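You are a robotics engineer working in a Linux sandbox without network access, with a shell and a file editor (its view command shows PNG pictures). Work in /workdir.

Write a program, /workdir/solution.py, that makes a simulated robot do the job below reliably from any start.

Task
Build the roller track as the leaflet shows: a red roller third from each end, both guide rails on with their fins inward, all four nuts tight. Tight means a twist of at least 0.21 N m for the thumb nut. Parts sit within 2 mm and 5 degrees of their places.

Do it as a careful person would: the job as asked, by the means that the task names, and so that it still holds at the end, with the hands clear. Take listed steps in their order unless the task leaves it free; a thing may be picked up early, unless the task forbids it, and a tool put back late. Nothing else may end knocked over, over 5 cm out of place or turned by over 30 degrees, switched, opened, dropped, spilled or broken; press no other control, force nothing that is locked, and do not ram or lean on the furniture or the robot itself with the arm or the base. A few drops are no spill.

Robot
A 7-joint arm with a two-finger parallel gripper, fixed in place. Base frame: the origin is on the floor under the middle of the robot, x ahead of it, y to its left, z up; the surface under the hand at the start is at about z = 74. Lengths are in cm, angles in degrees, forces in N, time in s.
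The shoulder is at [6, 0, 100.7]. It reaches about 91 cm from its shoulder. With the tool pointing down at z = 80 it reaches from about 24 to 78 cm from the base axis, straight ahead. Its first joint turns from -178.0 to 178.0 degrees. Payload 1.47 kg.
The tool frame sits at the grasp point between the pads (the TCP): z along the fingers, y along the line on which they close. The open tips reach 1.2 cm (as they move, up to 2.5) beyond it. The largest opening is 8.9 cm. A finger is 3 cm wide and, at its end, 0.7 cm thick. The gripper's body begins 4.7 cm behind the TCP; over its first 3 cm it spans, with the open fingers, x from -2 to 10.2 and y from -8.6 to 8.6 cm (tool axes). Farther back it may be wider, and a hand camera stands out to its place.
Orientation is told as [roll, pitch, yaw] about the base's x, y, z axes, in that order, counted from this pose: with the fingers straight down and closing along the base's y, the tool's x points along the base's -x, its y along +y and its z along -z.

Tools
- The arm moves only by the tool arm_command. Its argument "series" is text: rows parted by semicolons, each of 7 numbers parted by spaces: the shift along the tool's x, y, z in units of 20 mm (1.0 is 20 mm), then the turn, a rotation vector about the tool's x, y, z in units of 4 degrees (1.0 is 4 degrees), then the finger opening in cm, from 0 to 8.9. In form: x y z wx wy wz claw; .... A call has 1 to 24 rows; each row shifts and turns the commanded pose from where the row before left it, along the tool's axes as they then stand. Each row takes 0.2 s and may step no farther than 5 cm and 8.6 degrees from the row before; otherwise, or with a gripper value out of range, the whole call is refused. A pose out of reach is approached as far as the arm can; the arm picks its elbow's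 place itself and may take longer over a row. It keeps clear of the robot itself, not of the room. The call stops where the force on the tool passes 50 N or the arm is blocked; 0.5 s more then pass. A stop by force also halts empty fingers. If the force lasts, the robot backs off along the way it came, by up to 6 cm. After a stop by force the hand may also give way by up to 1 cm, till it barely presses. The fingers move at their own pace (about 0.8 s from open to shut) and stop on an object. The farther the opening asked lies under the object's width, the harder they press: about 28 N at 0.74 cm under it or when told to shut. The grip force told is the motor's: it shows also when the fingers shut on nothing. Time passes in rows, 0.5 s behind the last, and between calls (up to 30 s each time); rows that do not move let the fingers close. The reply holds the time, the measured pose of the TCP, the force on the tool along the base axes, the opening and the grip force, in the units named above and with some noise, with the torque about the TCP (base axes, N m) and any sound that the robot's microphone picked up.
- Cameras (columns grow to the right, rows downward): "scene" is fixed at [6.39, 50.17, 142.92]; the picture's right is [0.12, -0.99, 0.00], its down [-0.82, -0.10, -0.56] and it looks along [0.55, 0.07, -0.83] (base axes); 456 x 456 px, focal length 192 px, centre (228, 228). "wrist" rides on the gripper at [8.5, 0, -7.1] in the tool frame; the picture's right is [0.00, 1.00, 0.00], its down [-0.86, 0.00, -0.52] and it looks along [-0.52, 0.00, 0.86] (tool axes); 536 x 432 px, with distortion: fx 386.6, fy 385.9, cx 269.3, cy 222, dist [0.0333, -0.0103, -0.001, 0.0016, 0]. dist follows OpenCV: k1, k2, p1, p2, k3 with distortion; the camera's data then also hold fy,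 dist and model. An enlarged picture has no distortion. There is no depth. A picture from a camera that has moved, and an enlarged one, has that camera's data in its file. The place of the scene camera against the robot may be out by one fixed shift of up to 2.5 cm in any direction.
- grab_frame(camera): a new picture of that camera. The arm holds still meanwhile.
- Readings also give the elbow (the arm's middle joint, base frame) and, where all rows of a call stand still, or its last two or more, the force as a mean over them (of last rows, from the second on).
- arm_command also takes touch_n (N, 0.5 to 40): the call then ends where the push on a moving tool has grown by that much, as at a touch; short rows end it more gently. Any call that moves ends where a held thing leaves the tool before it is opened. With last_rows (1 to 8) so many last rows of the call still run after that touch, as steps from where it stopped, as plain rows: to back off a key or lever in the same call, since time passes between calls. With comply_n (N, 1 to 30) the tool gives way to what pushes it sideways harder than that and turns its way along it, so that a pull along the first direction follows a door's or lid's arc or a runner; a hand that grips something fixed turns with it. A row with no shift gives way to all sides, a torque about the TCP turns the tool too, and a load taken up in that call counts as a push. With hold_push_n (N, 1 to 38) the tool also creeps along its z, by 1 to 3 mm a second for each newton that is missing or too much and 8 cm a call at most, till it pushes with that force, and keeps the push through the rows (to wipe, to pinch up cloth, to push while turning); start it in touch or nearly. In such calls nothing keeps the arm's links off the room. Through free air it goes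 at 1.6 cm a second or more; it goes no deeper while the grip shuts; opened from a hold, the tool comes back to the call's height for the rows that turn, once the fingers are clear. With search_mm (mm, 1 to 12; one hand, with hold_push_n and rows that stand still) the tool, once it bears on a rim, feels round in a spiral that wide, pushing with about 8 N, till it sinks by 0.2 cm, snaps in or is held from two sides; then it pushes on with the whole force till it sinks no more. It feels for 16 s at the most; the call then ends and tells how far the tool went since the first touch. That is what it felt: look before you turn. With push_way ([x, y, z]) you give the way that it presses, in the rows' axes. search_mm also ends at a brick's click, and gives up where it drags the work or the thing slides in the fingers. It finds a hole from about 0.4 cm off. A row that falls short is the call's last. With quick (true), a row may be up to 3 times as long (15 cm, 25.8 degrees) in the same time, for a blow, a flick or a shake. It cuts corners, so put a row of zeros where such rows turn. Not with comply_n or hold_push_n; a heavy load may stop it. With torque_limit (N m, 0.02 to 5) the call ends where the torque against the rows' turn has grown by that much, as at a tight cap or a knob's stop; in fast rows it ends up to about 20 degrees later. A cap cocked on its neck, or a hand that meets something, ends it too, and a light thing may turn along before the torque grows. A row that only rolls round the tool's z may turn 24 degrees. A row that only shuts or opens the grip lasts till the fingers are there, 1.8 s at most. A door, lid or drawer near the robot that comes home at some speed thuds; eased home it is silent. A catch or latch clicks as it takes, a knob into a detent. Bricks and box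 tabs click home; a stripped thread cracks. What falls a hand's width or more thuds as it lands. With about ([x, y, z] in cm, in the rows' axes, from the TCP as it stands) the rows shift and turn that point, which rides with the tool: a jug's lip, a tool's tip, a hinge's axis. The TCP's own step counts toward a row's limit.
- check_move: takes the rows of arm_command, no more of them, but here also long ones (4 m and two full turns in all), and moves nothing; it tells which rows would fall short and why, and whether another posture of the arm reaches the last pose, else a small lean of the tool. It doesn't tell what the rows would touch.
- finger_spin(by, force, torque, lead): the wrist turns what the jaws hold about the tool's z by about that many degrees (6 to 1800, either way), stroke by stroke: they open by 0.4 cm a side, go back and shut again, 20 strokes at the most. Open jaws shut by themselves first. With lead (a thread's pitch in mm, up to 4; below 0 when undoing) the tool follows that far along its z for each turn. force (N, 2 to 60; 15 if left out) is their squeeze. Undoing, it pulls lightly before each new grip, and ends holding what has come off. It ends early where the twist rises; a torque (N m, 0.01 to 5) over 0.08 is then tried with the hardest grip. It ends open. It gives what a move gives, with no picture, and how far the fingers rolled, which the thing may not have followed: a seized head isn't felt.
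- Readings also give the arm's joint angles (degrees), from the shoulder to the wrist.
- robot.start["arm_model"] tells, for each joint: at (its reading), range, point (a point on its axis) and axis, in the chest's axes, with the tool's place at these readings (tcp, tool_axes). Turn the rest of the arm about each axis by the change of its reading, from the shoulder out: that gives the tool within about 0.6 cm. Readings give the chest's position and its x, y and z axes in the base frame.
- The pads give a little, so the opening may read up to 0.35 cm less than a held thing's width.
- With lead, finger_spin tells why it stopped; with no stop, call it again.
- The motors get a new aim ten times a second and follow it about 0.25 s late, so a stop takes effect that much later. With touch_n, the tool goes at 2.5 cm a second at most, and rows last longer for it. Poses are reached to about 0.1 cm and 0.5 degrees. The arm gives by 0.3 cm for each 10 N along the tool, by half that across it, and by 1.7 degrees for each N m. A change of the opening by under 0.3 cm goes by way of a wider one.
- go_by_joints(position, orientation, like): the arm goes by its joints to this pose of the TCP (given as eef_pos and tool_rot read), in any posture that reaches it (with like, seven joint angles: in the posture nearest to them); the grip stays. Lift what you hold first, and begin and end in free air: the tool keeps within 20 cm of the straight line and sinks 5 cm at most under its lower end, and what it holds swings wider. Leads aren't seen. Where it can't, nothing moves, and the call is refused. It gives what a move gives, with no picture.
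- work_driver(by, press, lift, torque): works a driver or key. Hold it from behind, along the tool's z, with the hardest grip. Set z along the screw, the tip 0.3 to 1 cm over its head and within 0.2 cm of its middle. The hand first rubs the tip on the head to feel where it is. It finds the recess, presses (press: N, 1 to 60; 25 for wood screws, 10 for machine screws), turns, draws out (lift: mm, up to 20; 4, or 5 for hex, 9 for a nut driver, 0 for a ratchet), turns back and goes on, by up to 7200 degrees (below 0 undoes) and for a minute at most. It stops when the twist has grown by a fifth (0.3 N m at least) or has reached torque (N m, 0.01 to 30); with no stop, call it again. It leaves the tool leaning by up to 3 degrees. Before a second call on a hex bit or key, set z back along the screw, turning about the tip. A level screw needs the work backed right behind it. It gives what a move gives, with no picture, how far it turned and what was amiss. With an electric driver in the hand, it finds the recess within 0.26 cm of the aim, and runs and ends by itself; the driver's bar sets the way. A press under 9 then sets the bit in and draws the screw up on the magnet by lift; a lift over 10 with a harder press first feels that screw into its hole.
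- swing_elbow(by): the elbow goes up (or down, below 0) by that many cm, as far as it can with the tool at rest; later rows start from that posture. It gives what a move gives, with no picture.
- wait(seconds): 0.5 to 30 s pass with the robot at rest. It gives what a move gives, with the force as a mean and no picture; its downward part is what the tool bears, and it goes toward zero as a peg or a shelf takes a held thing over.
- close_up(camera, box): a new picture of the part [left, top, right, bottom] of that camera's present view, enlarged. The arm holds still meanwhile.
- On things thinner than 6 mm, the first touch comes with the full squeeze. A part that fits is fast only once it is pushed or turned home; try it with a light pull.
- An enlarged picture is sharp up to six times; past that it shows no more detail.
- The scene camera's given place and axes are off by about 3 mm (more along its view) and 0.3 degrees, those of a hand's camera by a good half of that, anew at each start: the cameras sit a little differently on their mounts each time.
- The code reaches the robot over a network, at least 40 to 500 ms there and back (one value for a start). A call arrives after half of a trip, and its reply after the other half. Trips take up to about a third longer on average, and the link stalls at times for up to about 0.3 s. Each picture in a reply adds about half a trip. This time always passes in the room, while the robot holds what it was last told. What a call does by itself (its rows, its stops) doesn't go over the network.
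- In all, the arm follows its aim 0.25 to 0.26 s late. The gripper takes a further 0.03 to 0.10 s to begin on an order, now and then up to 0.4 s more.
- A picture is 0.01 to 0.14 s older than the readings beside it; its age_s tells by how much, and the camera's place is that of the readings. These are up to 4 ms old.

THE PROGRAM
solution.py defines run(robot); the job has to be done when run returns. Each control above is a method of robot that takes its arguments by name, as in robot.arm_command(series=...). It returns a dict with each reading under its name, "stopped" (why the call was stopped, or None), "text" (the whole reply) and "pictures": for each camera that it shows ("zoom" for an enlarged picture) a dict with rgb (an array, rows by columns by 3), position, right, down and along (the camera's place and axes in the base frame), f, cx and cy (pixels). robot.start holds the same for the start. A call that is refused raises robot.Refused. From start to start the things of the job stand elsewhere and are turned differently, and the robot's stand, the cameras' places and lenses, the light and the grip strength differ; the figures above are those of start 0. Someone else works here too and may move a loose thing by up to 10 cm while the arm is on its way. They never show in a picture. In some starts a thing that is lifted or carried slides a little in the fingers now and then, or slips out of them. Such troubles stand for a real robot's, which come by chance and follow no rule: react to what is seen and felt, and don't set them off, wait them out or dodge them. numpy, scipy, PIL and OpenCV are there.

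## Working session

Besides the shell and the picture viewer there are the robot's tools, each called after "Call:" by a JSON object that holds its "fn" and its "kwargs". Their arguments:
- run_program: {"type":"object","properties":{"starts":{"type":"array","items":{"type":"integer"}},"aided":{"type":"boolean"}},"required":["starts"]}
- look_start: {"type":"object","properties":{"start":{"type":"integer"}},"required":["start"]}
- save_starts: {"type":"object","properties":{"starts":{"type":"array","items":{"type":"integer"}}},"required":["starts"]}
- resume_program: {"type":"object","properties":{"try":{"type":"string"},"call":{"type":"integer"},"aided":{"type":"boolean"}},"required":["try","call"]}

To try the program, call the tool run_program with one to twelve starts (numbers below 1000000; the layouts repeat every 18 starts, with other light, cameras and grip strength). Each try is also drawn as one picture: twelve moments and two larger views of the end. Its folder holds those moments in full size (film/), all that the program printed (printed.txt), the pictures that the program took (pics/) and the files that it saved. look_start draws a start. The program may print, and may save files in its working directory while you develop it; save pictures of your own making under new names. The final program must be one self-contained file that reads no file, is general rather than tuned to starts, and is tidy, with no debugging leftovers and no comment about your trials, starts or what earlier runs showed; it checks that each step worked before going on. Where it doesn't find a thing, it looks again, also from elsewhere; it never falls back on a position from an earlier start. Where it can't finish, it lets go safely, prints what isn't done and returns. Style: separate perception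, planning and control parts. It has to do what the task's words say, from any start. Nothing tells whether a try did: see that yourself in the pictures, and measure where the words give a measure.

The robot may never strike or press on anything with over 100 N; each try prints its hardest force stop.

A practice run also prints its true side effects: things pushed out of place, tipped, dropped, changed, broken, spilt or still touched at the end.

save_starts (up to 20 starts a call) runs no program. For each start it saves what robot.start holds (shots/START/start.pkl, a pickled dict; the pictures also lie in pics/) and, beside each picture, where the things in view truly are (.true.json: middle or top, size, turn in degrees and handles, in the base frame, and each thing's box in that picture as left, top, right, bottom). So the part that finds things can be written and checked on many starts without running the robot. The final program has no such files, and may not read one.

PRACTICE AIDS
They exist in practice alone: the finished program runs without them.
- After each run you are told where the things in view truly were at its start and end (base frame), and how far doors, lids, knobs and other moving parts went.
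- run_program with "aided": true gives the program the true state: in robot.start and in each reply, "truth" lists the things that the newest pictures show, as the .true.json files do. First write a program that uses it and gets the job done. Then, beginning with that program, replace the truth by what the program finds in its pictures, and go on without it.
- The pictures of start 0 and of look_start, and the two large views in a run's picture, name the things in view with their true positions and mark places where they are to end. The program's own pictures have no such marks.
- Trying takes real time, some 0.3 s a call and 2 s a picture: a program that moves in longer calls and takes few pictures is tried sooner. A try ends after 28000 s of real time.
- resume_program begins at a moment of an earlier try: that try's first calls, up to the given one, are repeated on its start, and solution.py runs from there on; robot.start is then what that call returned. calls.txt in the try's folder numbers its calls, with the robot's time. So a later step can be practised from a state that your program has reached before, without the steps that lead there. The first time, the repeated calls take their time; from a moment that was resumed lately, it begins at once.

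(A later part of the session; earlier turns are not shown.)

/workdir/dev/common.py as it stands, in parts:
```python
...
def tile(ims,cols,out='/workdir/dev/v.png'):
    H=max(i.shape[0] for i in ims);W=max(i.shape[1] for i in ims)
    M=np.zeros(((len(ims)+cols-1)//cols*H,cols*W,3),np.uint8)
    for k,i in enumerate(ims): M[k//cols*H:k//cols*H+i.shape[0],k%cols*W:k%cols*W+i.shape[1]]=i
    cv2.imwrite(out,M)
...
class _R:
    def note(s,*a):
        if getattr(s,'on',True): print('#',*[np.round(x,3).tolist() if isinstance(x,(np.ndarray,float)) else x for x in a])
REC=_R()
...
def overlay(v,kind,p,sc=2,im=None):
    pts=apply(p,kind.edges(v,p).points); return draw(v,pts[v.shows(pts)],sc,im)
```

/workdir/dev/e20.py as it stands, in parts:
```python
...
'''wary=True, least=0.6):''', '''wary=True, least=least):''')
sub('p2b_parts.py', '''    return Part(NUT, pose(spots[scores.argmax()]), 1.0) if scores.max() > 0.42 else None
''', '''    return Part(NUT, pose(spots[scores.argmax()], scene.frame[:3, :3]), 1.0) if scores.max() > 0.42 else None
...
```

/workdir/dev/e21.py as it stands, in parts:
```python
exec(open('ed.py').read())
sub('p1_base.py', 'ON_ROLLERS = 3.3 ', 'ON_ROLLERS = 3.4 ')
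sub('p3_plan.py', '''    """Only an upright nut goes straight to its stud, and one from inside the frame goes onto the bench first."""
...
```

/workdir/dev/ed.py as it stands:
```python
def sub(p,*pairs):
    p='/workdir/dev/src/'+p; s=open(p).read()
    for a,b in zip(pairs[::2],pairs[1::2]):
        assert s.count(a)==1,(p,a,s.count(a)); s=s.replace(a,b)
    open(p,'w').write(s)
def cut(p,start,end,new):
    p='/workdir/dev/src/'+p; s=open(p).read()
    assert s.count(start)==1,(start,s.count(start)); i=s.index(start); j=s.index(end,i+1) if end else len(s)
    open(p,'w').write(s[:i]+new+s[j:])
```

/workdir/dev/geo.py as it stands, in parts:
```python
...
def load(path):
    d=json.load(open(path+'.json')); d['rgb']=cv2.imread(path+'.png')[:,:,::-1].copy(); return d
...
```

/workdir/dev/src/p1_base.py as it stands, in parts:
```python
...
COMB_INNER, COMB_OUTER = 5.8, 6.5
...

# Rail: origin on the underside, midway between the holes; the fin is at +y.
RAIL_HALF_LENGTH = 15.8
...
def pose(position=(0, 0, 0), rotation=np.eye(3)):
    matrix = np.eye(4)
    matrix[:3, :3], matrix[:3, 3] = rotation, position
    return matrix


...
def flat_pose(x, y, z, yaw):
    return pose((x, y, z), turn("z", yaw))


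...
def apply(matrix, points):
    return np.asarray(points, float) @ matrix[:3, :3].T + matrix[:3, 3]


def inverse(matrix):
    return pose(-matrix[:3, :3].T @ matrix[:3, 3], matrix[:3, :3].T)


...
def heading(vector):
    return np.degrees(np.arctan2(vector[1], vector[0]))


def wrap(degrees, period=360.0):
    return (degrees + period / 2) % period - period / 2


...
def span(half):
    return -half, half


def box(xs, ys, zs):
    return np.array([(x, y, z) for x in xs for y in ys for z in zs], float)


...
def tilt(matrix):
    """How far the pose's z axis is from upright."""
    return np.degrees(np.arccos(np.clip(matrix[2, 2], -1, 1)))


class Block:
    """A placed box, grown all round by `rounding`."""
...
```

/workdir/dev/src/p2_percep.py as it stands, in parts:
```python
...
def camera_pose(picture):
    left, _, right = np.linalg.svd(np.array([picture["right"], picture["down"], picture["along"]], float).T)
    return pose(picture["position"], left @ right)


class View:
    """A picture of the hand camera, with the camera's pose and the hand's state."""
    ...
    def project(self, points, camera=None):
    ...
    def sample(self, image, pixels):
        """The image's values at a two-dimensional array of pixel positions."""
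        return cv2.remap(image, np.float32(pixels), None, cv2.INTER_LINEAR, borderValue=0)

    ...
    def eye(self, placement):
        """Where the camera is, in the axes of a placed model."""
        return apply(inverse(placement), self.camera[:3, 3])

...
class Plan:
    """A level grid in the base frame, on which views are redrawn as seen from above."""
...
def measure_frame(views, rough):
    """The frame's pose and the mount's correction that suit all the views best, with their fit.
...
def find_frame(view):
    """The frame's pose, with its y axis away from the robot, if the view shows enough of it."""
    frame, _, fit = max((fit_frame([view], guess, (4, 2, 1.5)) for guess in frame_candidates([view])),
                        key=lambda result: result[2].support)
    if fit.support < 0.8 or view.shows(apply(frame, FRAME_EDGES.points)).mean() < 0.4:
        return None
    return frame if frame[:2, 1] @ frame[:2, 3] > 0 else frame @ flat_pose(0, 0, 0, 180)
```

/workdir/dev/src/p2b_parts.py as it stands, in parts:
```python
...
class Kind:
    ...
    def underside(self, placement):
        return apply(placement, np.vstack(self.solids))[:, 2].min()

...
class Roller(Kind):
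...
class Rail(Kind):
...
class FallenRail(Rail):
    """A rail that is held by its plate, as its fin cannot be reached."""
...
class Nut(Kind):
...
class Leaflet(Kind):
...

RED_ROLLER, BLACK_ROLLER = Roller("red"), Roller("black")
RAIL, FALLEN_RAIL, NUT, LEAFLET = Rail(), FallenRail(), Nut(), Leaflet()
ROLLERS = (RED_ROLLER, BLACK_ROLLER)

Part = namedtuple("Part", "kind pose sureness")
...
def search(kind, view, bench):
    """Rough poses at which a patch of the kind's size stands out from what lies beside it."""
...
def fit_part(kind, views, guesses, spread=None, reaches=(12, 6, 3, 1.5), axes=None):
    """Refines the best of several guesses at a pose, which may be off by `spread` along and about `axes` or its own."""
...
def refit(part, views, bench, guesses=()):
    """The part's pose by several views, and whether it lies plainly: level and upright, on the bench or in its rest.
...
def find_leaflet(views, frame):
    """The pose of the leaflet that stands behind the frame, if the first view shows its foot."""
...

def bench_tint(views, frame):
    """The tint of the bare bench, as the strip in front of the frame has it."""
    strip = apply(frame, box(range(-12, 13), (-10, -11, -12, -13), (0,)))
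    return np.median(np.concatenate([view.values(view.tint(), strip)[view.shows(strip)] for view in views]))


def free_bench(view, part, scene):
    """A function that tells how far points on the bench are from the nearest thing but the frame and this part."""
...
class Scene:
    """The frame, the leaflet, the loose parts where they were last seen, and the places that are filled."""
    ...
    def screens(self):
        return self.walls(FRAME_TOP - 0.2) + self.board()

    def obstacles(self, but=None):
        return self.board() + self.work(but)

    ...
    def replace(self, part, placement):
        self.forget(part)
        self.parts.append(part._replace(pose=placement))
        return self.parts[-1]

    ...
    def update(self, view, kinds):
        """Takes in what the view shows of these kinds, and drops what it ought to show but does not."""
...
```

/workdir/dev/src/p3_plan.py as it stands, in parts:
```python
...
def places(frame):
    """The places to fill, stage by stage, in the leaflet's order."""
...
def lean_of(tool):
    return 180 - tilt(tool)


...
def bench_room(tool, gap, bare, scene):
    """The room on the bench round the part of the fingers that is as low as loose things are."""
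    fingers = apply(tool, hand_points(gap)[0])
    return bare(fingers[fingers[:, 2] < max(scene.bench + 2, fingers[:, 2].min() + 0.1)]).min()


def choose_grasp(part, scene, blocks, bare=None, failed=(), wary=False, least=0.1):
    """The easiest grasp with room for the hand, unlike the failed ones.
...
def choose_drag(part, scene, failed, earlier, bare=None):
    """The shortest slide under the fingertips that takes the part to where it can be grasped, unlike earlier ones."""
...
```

View /workdir/dev/v.png

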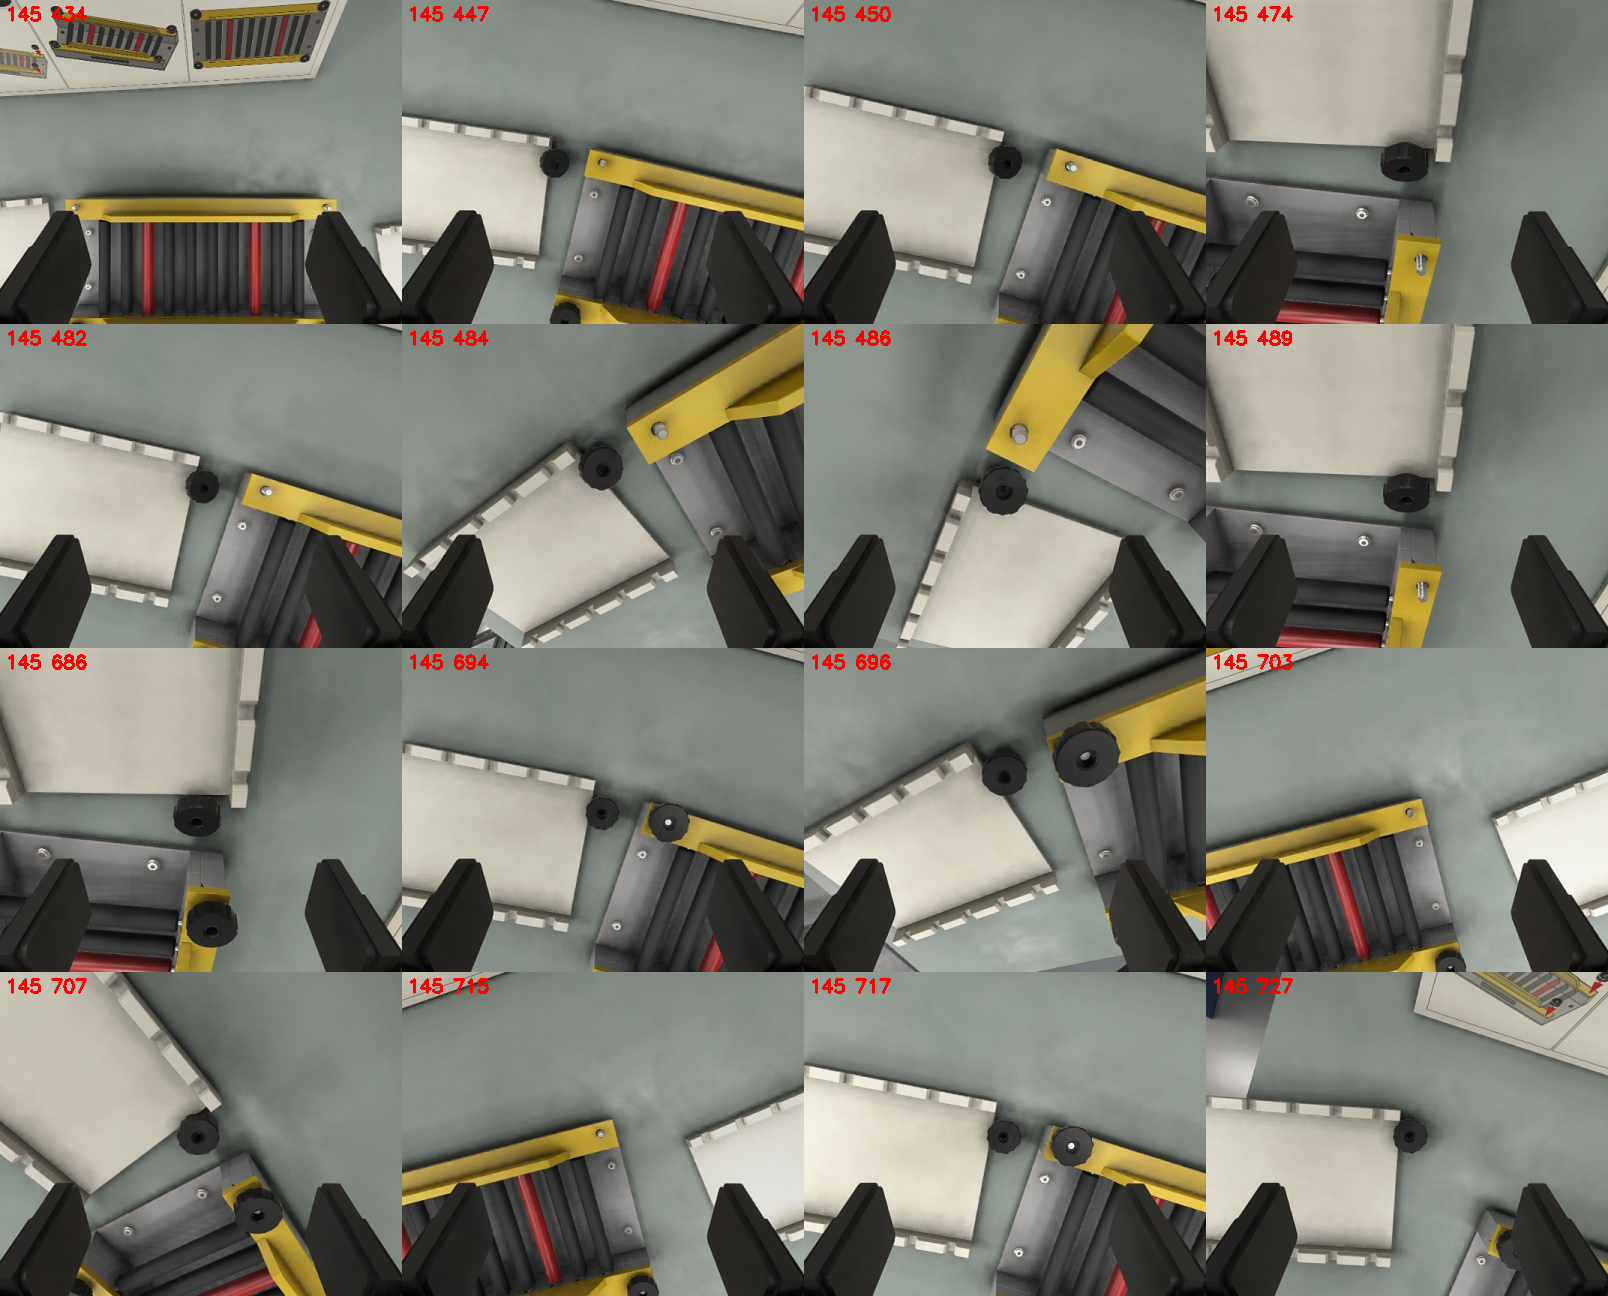

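```bash
cd /workdir/dev; cat > png_run.py <<'EOF'
from common import *
MOUNT=pose((8.5,0,-7.1),np.linalg.svd(np.array([[0,1,0],[-0.86,0,-0.52],[-0.52,0,0.86]]).T)[0]@np.linalg.svd(np.array([[0,1,0],[-0.86,0,-0.52],[-0.52,0,0.86]]).T)[2])
class PngRun:
    def __init__(s,run):
        import os
        s.dir=f'/workdir/runs/{run}'; s.corr=np.eye(4); s.scene=None
        s.have=sorted(int(f.split('/')[-1][:-10]) for f in glob.glob(s.dir+'/pics/*_wrist.png'))
        c=f'/workdir/dev/cal_{run}.pkl'
        if not os.path.exists(c):
            f=find_frame(s.view(s.have[1])); fr,co,fit=measure_frame([s.view(n) for n in s.have[2:7]],f); print('fit',fit.support); pickle.dump((fr,co),open(c,'wb'))
        s.frame,s.corr=pickle.load(open(c,'rb')); s.scene=Scene(s.frame)
        vs=[s.view(n) for n in s.have[7:10]]; s.scene.tint=bench_tint(vs,s.frame); s.scene.leaflet=find_leaflet(vs,s.frame)
    def view(s,n,gap=8.9):
        p=json.load(open(f'{s.dir}/pics/{n:03d}_wrist.json')); p['rgb']=cv2.imread(f'{s.dir}/pics/{n:03d}_wrist.png')[:,:,::-1]
        cam=camera_pose(p); v=View(p,cam@s.corr,cam@inverse(MOUNT),gap)
        if s.scene: v.screens=s.scene.screens()
        return v
EOF
cat > t45.py <<'EOF'
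from png_run import *
R=PngRun('038_start145'); sc=R.scene; L=lambda p:apply(inverse(R.frame),p).round(2)
P=[p for s in places(R.frame) for p in s]; sc.filled=[p for p in P if p.name not in('far right nut','far left nut')]
REC.on=False
for ns in ([450,452,454,457],[467,469,474],[548,550,552,555],[620,622,624,627],[694,696],[705,707],[717],[727,729]):
    vs=[R.view(n) for n in ns]; sc.parts=[]; sc.update(vs[0],[NUT])
    parts=[p for p in sc.parts if L(p.pose[:3,3])[0]<-16]
    if not parts: print(ns,'none'); continue
    part=parts[0]; pl,plain=refit(part,vs,sc.bench) if len(vs)>1 else (part.pose,None); part=part._replace(pose=pl)
    print(ns,L(pl[:3,3]),'tilt',round(tilt(pl)),'under',round(NUT.underside(pl)-sc.bench,2),plain,'hover',[ (L(v.tool[:3,3]).tolist(),round(wrap(heading(v.tool[:3,0])-heading(R.frame[:3,0])))) for v in vs[1:2]])
    if ns[0] in(450,548):
        bare=free_bench(vs[0],part,sc); g=box(np.arange(-26,-13,0.1),np.arange(14,0,-0.1),(0,)); im=bare(apply(R.frame,g)).reshape(130,140).T
        cv2.imwrite(f'b{ns[0]}.png',cv2.resize(np.uint8(np.clip(im*120+40*(im>0),0,255)),None,fx=4,fy=4,interpolation=0))
        failed=[];drags=[]
        for k in range(12):
            wary=len(failed)>len(drags); blocks=sc.obstacles(but=part)
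            gr=choose_grasp(part,sc,blocks,bare,failed,wary)
            if gr is not None:
                failed.append(gr.tool); print('  grasp',round(wrap(heading(gr.tool[:3,0])-heading(R.frame[:3,0]))),'lean',round(lean_of(gr.tool)),gr[1:],'seen',bench_room(gr.tool,gr.opening,bare,sc))
            else:
                d=choose_drag(part,sc,failed,drags,bare); drags.append(part.pose if d is None else d.tool)
                print('  drag',None if d is None else ((R.frame[:3,:3].T@d.shift).round(1),round(wrap(heading(d.tool[:3,0])-heading(R.frame[:3,0])))))
            if k>5: break
v=R.view(450); plan=Plan((-26,0),(-13,14),0,0.025); pts=apply(R.frame,plan.points); im=v.sample(v.rgb,v.project(pts))[::-1,:,::-1]
tile([np.uint8(im)]+[cv2.imread(f'b{n}.png') for n in (450,548)],3)
EOF
time python3 t45.py
```

```text
Traceback (most recent call last):
  File "/workdir/dev/t45.py", line 2, in <module>
    R=PngRun('038_start145'); sc=R.scene; L=lambda p:apply(inverse(R.frame),p).round(2)
  File "/workdir/dev/png_run.py", line 10, in __init__
    f=find_frame(s.view(s.have[1])); fr,co,fit=measure_frame([s.view(n) for n in s.have[2:7]],f); print('fit',fit.support); pickle.dump((fr,co),open(c,'wb'))
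                                               ~~~~~~~~~~~~~^^^^^^^^^^^^^^^^^^^^^^^^^^^^^^^^^^^^
  File "<string>", line 495, in measure_frame
  File "<string>", line 495, in <lambda>
  File "<string>", line 273, in eye
  File "<string>", line 116, in inverse
TypeError: 'NoneType' object is not subscriptable

real	0m0.787s
user	0m0.864s
sys	0m0.052s
```

View /workdir/dev/v.png

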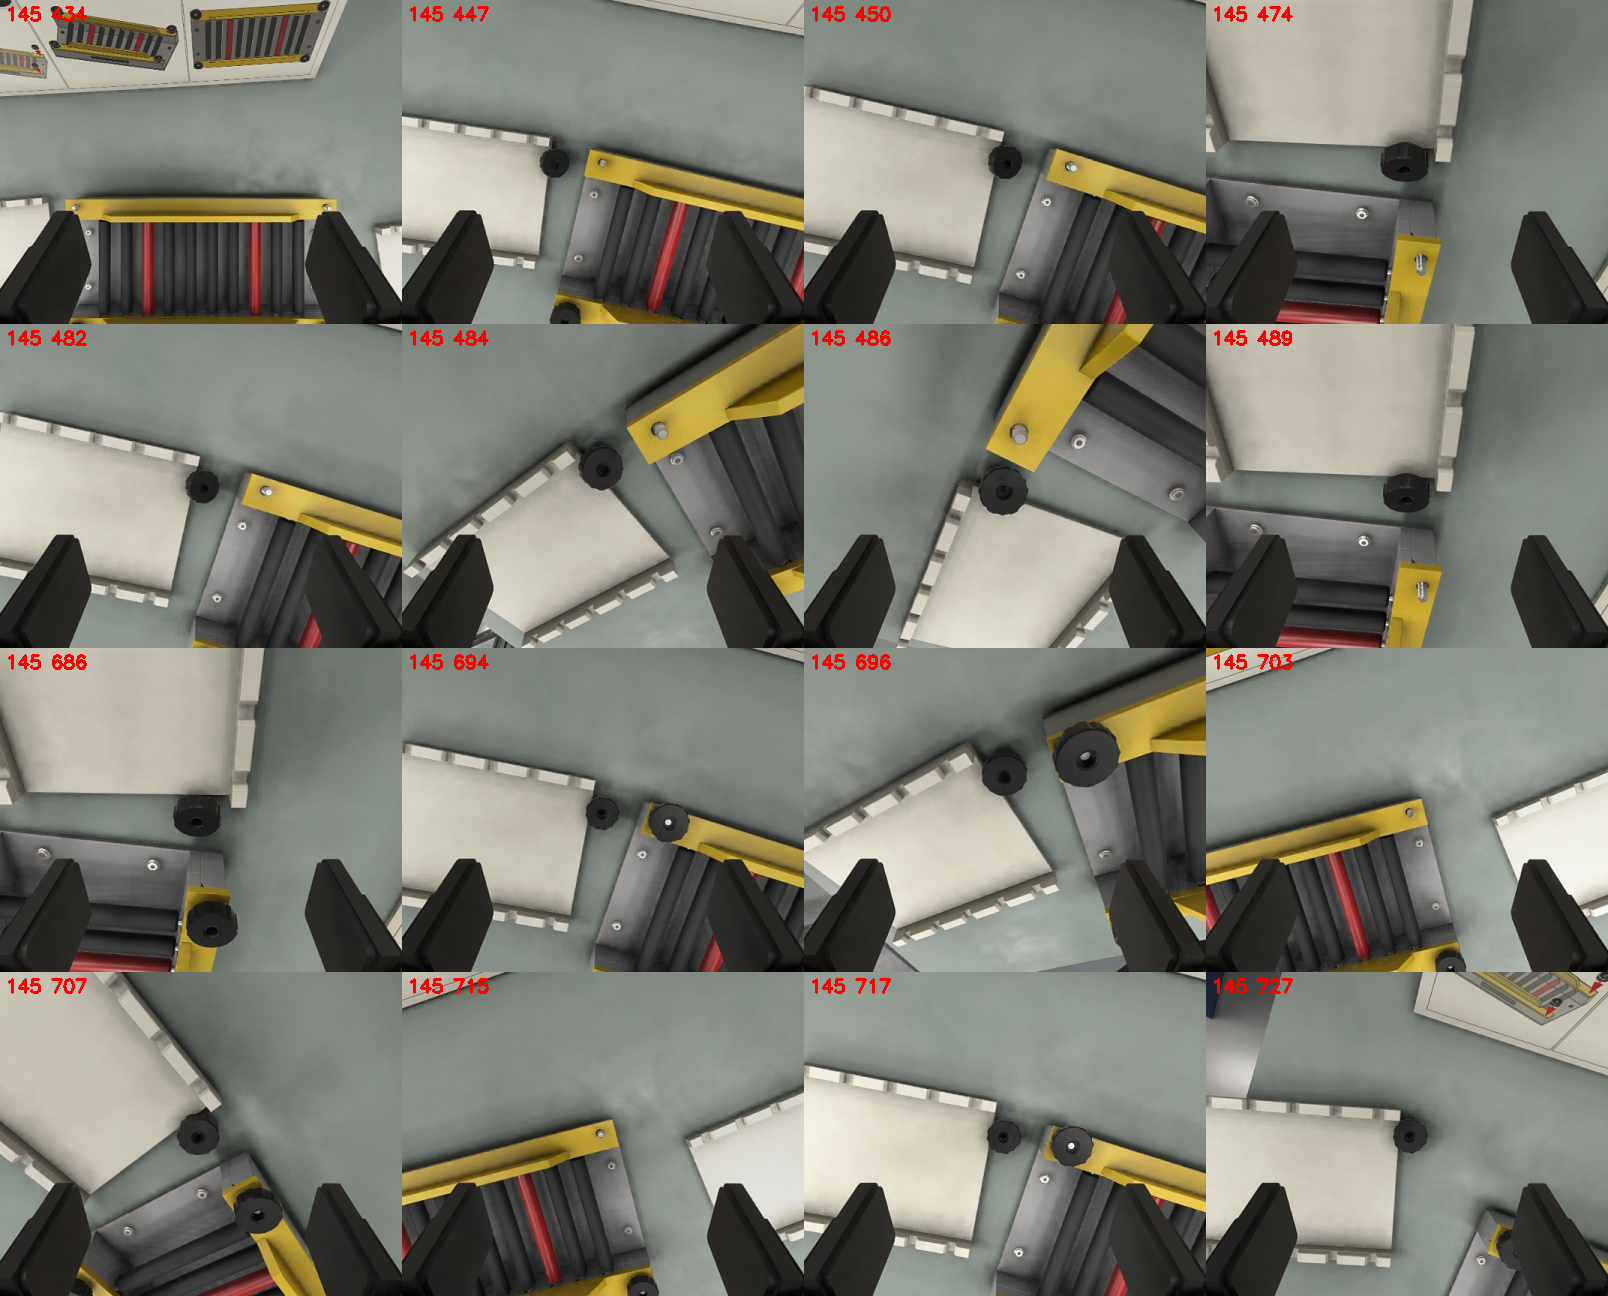

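```bash
cd /workdir/dev; python3 - <<'EOF'
s=open('png_run.py').read()
s=s.replace("f=find_frame(s.view(s.have[1])); fr,co,fit=measure_frame([s.view(n) for n in s.have[2:7]],f); print('fit',fit.support); pickle.dump((fr,co),open(c,'wb'))",
"k,f=next((k,f) for k in range(1,9) for f in [find_frame(s.view(s.have[k]))] if f is not None); fr,co,fit=measure_frame([s.view(n) for n in s.have[k+1:k+6]],f); print('fit',k,fit.support); pickle.dump((fr,co,k),open(c,'wb'))")
s=s.replace("s.frame,s.corr=pickle","s.frame,s.corr,k=pickle").replace("s.have[7:10]","s.have[k+6:k+9]")
open('png_run.py','w').write(s)
EOF
time python3 t45.py
```

```text
fit 2 0.9677043933663079
[450, 452, 454, 457] [-19.34   5.75   0.36] tilt 25 under 0.03 False hover [([-19.08, 5.77, 10.44], 148)]
  grasp -174 lean 5 (3.9, np.float64(6.826467920803401), -20) seen 0.07368164
  grasp 6 lean 0 (3.9, np.float64(8.934778045913848), 25) seen 0.119677745
  grasp 6 lean 0 (3.9, np.float64(10.934778045913848), 25) seen 0.119677745
  drag (array([-0.3,  8. ,  0. ]), 47)
  drag (array([-0.3,  8. ,  0. ]), 47)
  drag (array([-0.3,  8. ,  0. ]), 47)
  grasp 6 lean 35 (3.9, np.float64(11.683998728878032), 60) seen 0.0
[467, 469, 474] [-19.34   5.7    0.34] tilt 25 under -0.0 False hover [([-18.4, 5.85, 10.47], 178)]
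[548, 550, 552, 555] [-19.19   5.75   0.34] tilt 21 under 0.06 False hover [([-18.24, 5.7, 10.41], 178)]
  grasp -174 lean 0 (3.9, np.float64(6.541123735289505), -20) seen 0.10781251
  grasp -174 lean 0 (3.9, np.float64(8.541123735289505), -20) seen 0.10781251
  grasp -174 lean 0 (3.9, np.float64(10.541123735289503), -20) seen 0.10781251
  drag (array([-1.9,  7.8,  0. ]), 59)
  drag (array([-1.9,  7.8,  0. ]), 59)
  drag (array([-1.9,  7.8,  0. ]), 59)
  grasp 6 lean 40 (3.9, np.float64(12.115698718860571), 60) seen 0.0
[620, 622, 624, 627] [-19.13   5.83   0.28] tilt 18 under 0.03 False hover [([-18.97, 5.84, 10.55], 58)]
[694, 696] [-18.94   5.97   0.  ] tilt 0 under 0.0 True hover [([-19.24, 5.39, 10.37], 68)]
[705, 707] [-18.92   5.97   0.  ] tilt 0 under 0.0 True hover [([-19.32, 6.35, 10.46], 148)]
[717] [-18.91   5.99   0.  ] tilt 0 under 0.0 None hover []
[727, 729] [-24.32  11.71   0.  ] tilt 0 under 0.0 True hover [([-24.31, 11.71, 10.01], 111)]
real	0m54.424s
user	0m54.189s
sys	0m0.279s
```

View /workdir/dev/v.png

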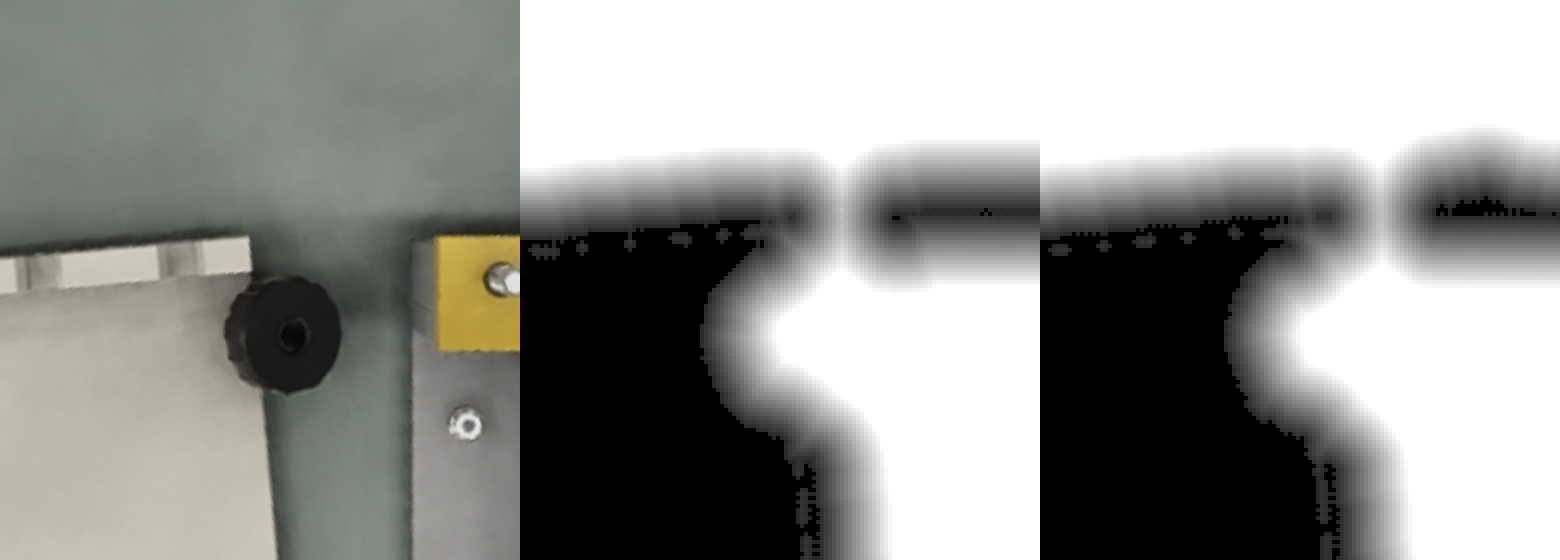

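```bash
cd /workdir/dev; python3 - <<'EOF'
from png_run import *
R=PngRun('038_start145')
ims=[]
for n in (450,717,727,729):
    v=R.view(n); plan=Plan((-45,-12),(-10,22),0,0.08); pts=apply(R.frame,plan.points+(0,0,0.3)); im=np.uint8(v.sample(v.rgb,v.project(pts))[::-1,:,::-1]).copy()
    for x in range(-45,-10,5): cv2.line(im,(int((x+45)/0.08),0),(int((x+45)/0.08),im.shape[0]),(255,0,255),1)
    for y in range(-10,22,5): cv2.line(im,(0,int((22-y)/0.08)),(im.shape[1],int((22-y)/0.08)),(255,0,255),1)
    ims.append(im)
tile(ims,4,'/workdir/dev/v2.png')
EOF
python3 - <<'EOF'
import json,glob
for f in glob.glob('/workdir/shots/*/pics/*.true.json')[:40]:
    d=json.load(open(f)); d=d if isinstance(d,list) else d.get('things',d)
    for t in d:
        if 'rest' in t['name']: print(f[15:19],t)
EOF
```

```text
11/p {'name': 'roller rest', 'centre': [29.6, 52.2, 74.9], 'size': [16.4, 13.2, 1.9], 'yaw': -47.0, 'tilt': 0, 'foot_top_z': [74.0, 75.9], 'box': [314, 185, 489, 328]}
11/p {'name': 'roller rest', 'centre': [29.6, 52.2, 74.9], 'size': [16.4, 13.2, 1.9], 'yaw': -47.0, 'tilt': 0, 'foot_top_z': [74.0, 75.9], 'box': [233, 232, 260, 246]}
6/pi {'name': 'roller rest', 'centre': [40.0, 24.1, 74.9], 'size': [16.4, 13.2, 1.9], 'yaw': -89.0, 'tilt': 0, 'foot_top_z': [74.0, 75.9], 'box': [402, -5, 550, 161]}
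6/pi {'name': 'roller rest', 'centre': [40.0, 24.1, 74.9], 'size': [16.4, 13.2, 1.9], 'yaw': -89.0, 'tilt': 0, 'foot_top_z': [74.0, 75.9], 'box': [130, 191, 178, 227]}
7/pi {'name': 'roller rest', 'centre': [26.1, 48.8, 74.9], 'size': [16.4, 13.2, 1.9], 'yaw': -56.0, 'tilt': 0, 'foot_top_z': [74.0, 75.9], 'box': [272, 120, 456, 281]}
7/pi {'name': 'roller rest', 'centre': [26.1, 48.8, 74.9], 'size': [16.4, 13.2, 1.9], 'yaw': -56.0, 'tilt': 0, 'foot_top_z': [74.0, 75.9], 'box': [204, 234, 260, 287]}
15/p {'name': 'roller rest', 'centre': [47.2, -32.1, 74.9], 'size': [16.4, 13.2, 1.9], 'yaw': -62.0, 'tilt': 0, 'foot_top_z': [74.0, 75.9], 'box': [-9, 41, 182, 215]}
15/p {'name': 'roller rest', 'centre': [47.2, -32.1, 74.9], 'size': [16.4, 13.2, 1.9], 'yaw': -62.0, 'tilt': 0, 'foot_top_z': [74.0, 75.9], 'box': [251, 286, 298, 330]}
```

View /workdir/dev/v2.png

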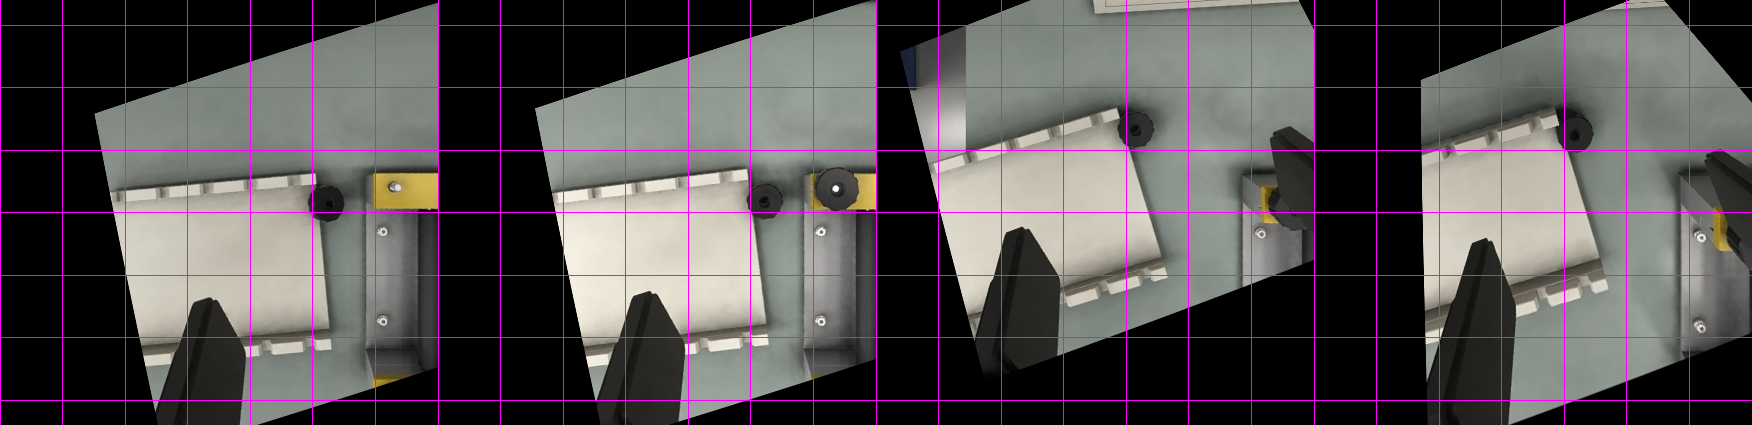

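```bash
cd /workdir/dev; cp ../solution.py final_038.py; cat > e22.py <<'EOF'
exec(open('ed.py').read())
sub('p1_base.py', '''# Rail: origin on the underside''', '''# Roller rest: a plate with a comb along each side; origin in the middle of its underside.
REST_HALF_LENGTH, REST_HALF_WIDTH = 8.2, 6.6
REST_PLATE, REST_TOP = 0.35, 1.9

# Rail: origin on the underside''')
sub('p2b_parts.py', '''RED_ROLLER, BLACK_ROLLER = Roller("red"), Roller("black")
RAIL, FALLEN_RAIL, NUT, LEAFLET = Rail(), FallenRail(), Nut(), Leaflet()
''', '''class Rest(Kind):
    name = "roller rest"
    image, contrast = staticmethod(View.whiteness), 0.06
    half_size, centre, yaws = (REST_HALF_LENGTH, REST_HALF_WIDTH), (0, 0, 0), range(0, 180, 6)
    spread = (1.5, 1.5, 0, 0, 0, 5)
    sections = [(span(REST_HALF_WIDTH), (0, REST_PLATE)),
                ((COMB_INNER, REST_HALF_WIDTH), (0, REST_TOP)), ((-COMB_INNER, -REST_HALF_WIDTH), (0, REST_TOP))]
    solids = [box(span(REST_HALF_LENGTH), ys, zs) for ys, zs in sections]

    def blocks(self, placement):
        return [Block(placement, span(REST_HALF_LENGTH), ys, zs) for ys, zs in self.sections]


RED_ROLLER, BLACK_ROLLER = Roller("red"), Roller("black")
RAIL, FALLEN_RAIL, NUT, LEAFLET, REST = Rail(), FallenRail(), Nut(), Leaflet(), Rest()
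''',
'''def bench_tint(views, frame):''', '''def find_rest(view, frame):
    """The roller rest at the end of the frame that the view looks at, if it shows one."""
    end = np.sign(view.eye(frame)[0])
    guesses = [rough @ flat_pose(x, 0, 0, yaw) for rough in search(REST, view, frame[2, 3])
               if np.linalg.norm(apply(inverse(frame), rough[:3, 3]) - (end * 27, 0, 0)) < 18
               for x, yaw in product((0, -1.5, 1.5), (0, 90))]
    if not guesses:
        return None
    placement, fit = fit_part(REST, [view], guesses, reaches=(20, 10, 5, 2, 1.5))
    REC.note('rest', apply(inverse(frame), placement[:3, 3]), wrap(heading(placement[:3, 0]) - heading(frame[:3, 0]), 180), fit.support, len(guesses))  #DEV
    return Part(REST, placement, fit.support) if fit.support > 0.6 else None


def bench_tint(views, frame):''')
EOF
python3 e22.py; cat > t46.py <<'EOF'
from png_run import *
ims=[]
def one(R,ns,tag):
    for n in ns:
        v=R.view(n); t=time.time(); print(tag,n,end=' '); p=find_rest(v,R.frame); 
        if p is None: print('   NONE',round(time.time()-t,1))
        im=overlay(v,REST,p.pose,1) if p else np.uint8(v.rgb[:,:,::-1]).copy(); ims.append(cv2.resize(im,None,fx=.75,fy=.75,interpolation=cv2.INTER_AREA))
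R=Run('034_start138'); one(R,[4,6,109,111],'034')
for s in range(132,144):
    R=Run(f'033_start{s}'); ns=[n for n in R.have[:14] if abs(R.view(n).eye(R.frame)[0])>18 and R.view(n).eye(R.frame)[2]>45][-2:]; one(R,ns,s)
tile(ims[:20],4)
EOF
time python3 t46.py
```

```text
034 4 # rest [-26.79, -4.936, 0.0] 10.638 1.0 30
034 6 # rest [26.573, -1.914, -0.0] -9.292 0.929 30
034 109 # rest [-26.804, -4.936, 0.0] 10.598 0.995 30
034 111 # rest [26.562, -1.925, -0.0] -9.3 0.934 30
132 17 # rest [-24.37, 2.534, -0.0] 0.978 0.45 36
   NONE 1.2
132 19 # rest [7.435, -1.545, -0.0] -0.031 0.827 6
133 17 # rest [-12.335, -12.661, -0.0] 20.821 0.211 6
   NONE 0.5
133 19 # rest [24.635, -4.086, -0.0] 0.262 0.544 18
   NONE 0.7
134 20 # rest [-29.627, 8.404, 0.0] -3.339 0.428 36
   NONE 1.2
134 22 # rest [16.983, -2.126, -0.0] -9.313 0.497 18
   NONE 0.7
135 20 # rest [-29.581, 4.272, 0.0] 0.186 0.545 36
   NONE 1.1
135 22    NONE 0.2
136 17 # rest [-15.091, 2.093, -0.0] -9.467 0.491 24
   NONE 0.9
136 19 # rest [13.868, -1.839, -0.0] -71.341 0.376 6
   NONE 0.4
137 17 # rest [-9.034, 0.457, -0.0] 89.948 0.611 42
137 19 # rest [22.053, -12.958, 0.0] 0.076 0.448 30
   NONE 1.0
138 20 # rest [-12.672, -0.82, 0.0] -79.287 0.591 48
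   NONE 1.6
138 22 # rest [26.683, -1.965, -0.0] -9.2 0.942 12
139 23 # rest [-13.367, -4.279, 0.0] -82.329 0.445 60
   NONE 1.8
139 25 # rest [27.796, -6.375, 0.0] -13.455 0.953 12
140 20 # rest [-30.88, -11.467, 0.0] 89.837 0.51 12
   NONE 0.6
140 22    NONE 0.3
141 20 # rest [-14.469, -1.494, -0.0] 0.318 0.409 24
   NONE 1.1
141 22    NONE 0.5
142 20 # rest [-12.765, -3.286, 0.0] -84.446 0.545 24
   NONE 0.9
142 22    NONE 0.3
143 20 # rest [-30.916, -11.454, -0.0] 89.817 0.51 18
   NONE 0.8
143 22 # rest [24.261, -11.526, -0.0] 89.719 0.359 6
   NONE 0.4
real	0m25.580s
user	0m24.710s
sys	0m0.386s
```

```bash
cd /workdir; md5sum solution.py dev/final_038.py; wc -l solution.py dev/src/*; ls dev | head -100; diff -r dev/src dev/src_bak11
```

```text
24735f0a1a739978e57b513dbfdafc12  solution.py
24735f0a1a739978e57b513dbfdafc12  dev/final_038.py
  2344 solution.py
   211 dev/src/p1_base.py
   305 dev/src/p2_percep.py
   723 dev/src/p2b_parts.py
   535 dev/src/p3_plan.py
   132 dev/src/p4_control.py
   492 dev/src/p5_job.py
  4742 total
b450.png
b548.png
ba0.py
build.sh
c2.npy
cal_038_start145.pkl
common.py
devfoot.py
e1.py
e10.py
e11.py
e12.py
e13.py
e14.py
e15.py
e16.py
e17.py
e18.py
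e19.py
e2.py
e20.py
e21.py
e22.py
e3.py
e4.py
e5.py
e6.py
e7.py
e8.py
e9.py
ed.py
fallen_old.txt
feat_b.npy
feat_n.npy
final.sh
final_038.py
frames.pkl
geo.py
lg.sh
lib0.py
m_scene0.png
m_scene1.png
m_wrist0.png
m_wrist1.png
mkres.py
mm.py
mont.py
n_nut.py
n_stray.py
o0.txt
o1.txt
o2.txt
ortho0.py
png_run.py
show.sh
src
src_bak1
src_bak10
src_bak11
src_bak2
src_bak3
src_bak4
src_bak5
src_bak6
src_bak7
src_bak8
src_bak9
st0.pkl
st1.pkl
survey
t1.py
t10.py
t11.py
t12.py
t13.py
t14.py
t15.py
t16.py
t17.py
t18.py
t19.py
t2.py
t20.py
t21.py
t22.py
t23.py
t24.py
t25.py
t26.py
t27.py
t28.py
t29.py
t3.py
t30.py
t31.py
t32.py
t33.py
t34.py
t35.py
t36.py
diff -r dev/src/p1_base.py dev/src_bak11/p1_base.py
43,46d42
< # Roller rest: a plate with a comb along each side; origin in the middle of its underside.
< REST_HALF_LENGTH, REST_HALF_WIDTH = 8.2, 6.6
< REST_PLATE, REST_TOP = 0.35, 1.9
< 
diff -r dev/src/p2b_parts.py dev/src_bak11/p2b_parts.py
217,229d216
< class Rest(Kind):
<     name = "roller rest"
<     image, contrast = staticmethod(View.whiteness), 0.06
<     half_size, centre, yaws = (REST_HALF_LENGTH, REST_HALF_WIDTH), (0, 0, 0), range(0, 180, 6)
<     spread = (1.5, 1.5, 0, 0, 0, 5)
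<     sections = [(span(REST_HALF_WIDTH), (0, REST_PLATE)),
<                 ((COMB_INNER, REST_HALF_WIDTH), (0, REST_TOP)), ((-COMB_INNER, -REST_HALF_WIDTH), (0, REST_TOP))]
<     solids = [box(span(REST_HALF_LENGTH), ys, zs) for ys, zs in sections]
< 
<     def blocks(self, placement):
<         return [Block(placement, span(REST_HALF_LENGTH), ys, zs) for ys, zs in self.sections]
< 
< 
231c218
< RAIL, FALLEN_RAIL, NUT, LEAFLET, REST = Rail(), FallenRail(), Nut(), Leaflet(), Rest()
---
> RAIL, FALLEN_RAIL, NUT, LEAFLET = Rail(), FallenRail(), Nut(), Leaflet()
427,439d413
< 
< 
< def find_rest(view, frame):
<     """The roller rest at the end of the frame that the view looks at, if it shows one."""
<     end = np.sign(view.eye(frame)[0])
<     guesses = [rough @ flat_pose(x, 0, 0, yaw) for rough in search(REST, view, frame[2, 3])
<                if np.linalg.norm(apply(inverse(frame), rough[:3, 3]) - (end * 27, 0, 0)) < 18
<                for x, yaw in product((0, -1.5, 1.5), (0, 90))]
<     if not guesses:
<         return None
<     placement, fit = fit_part(REST, [view], guesses, reaches=(20, 10, 5, 2, 1.5))
<     REC.note('rest', apply(inverse(frame), placement[:3, 3]), wrap(heading(placement[:3, 0]) - heading(frame[:3, 0]), 180), fit.support, len(guesses))  #DEV
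<     return Part(REST, placement, fit.support) if fit.support > 0.6 else None
```

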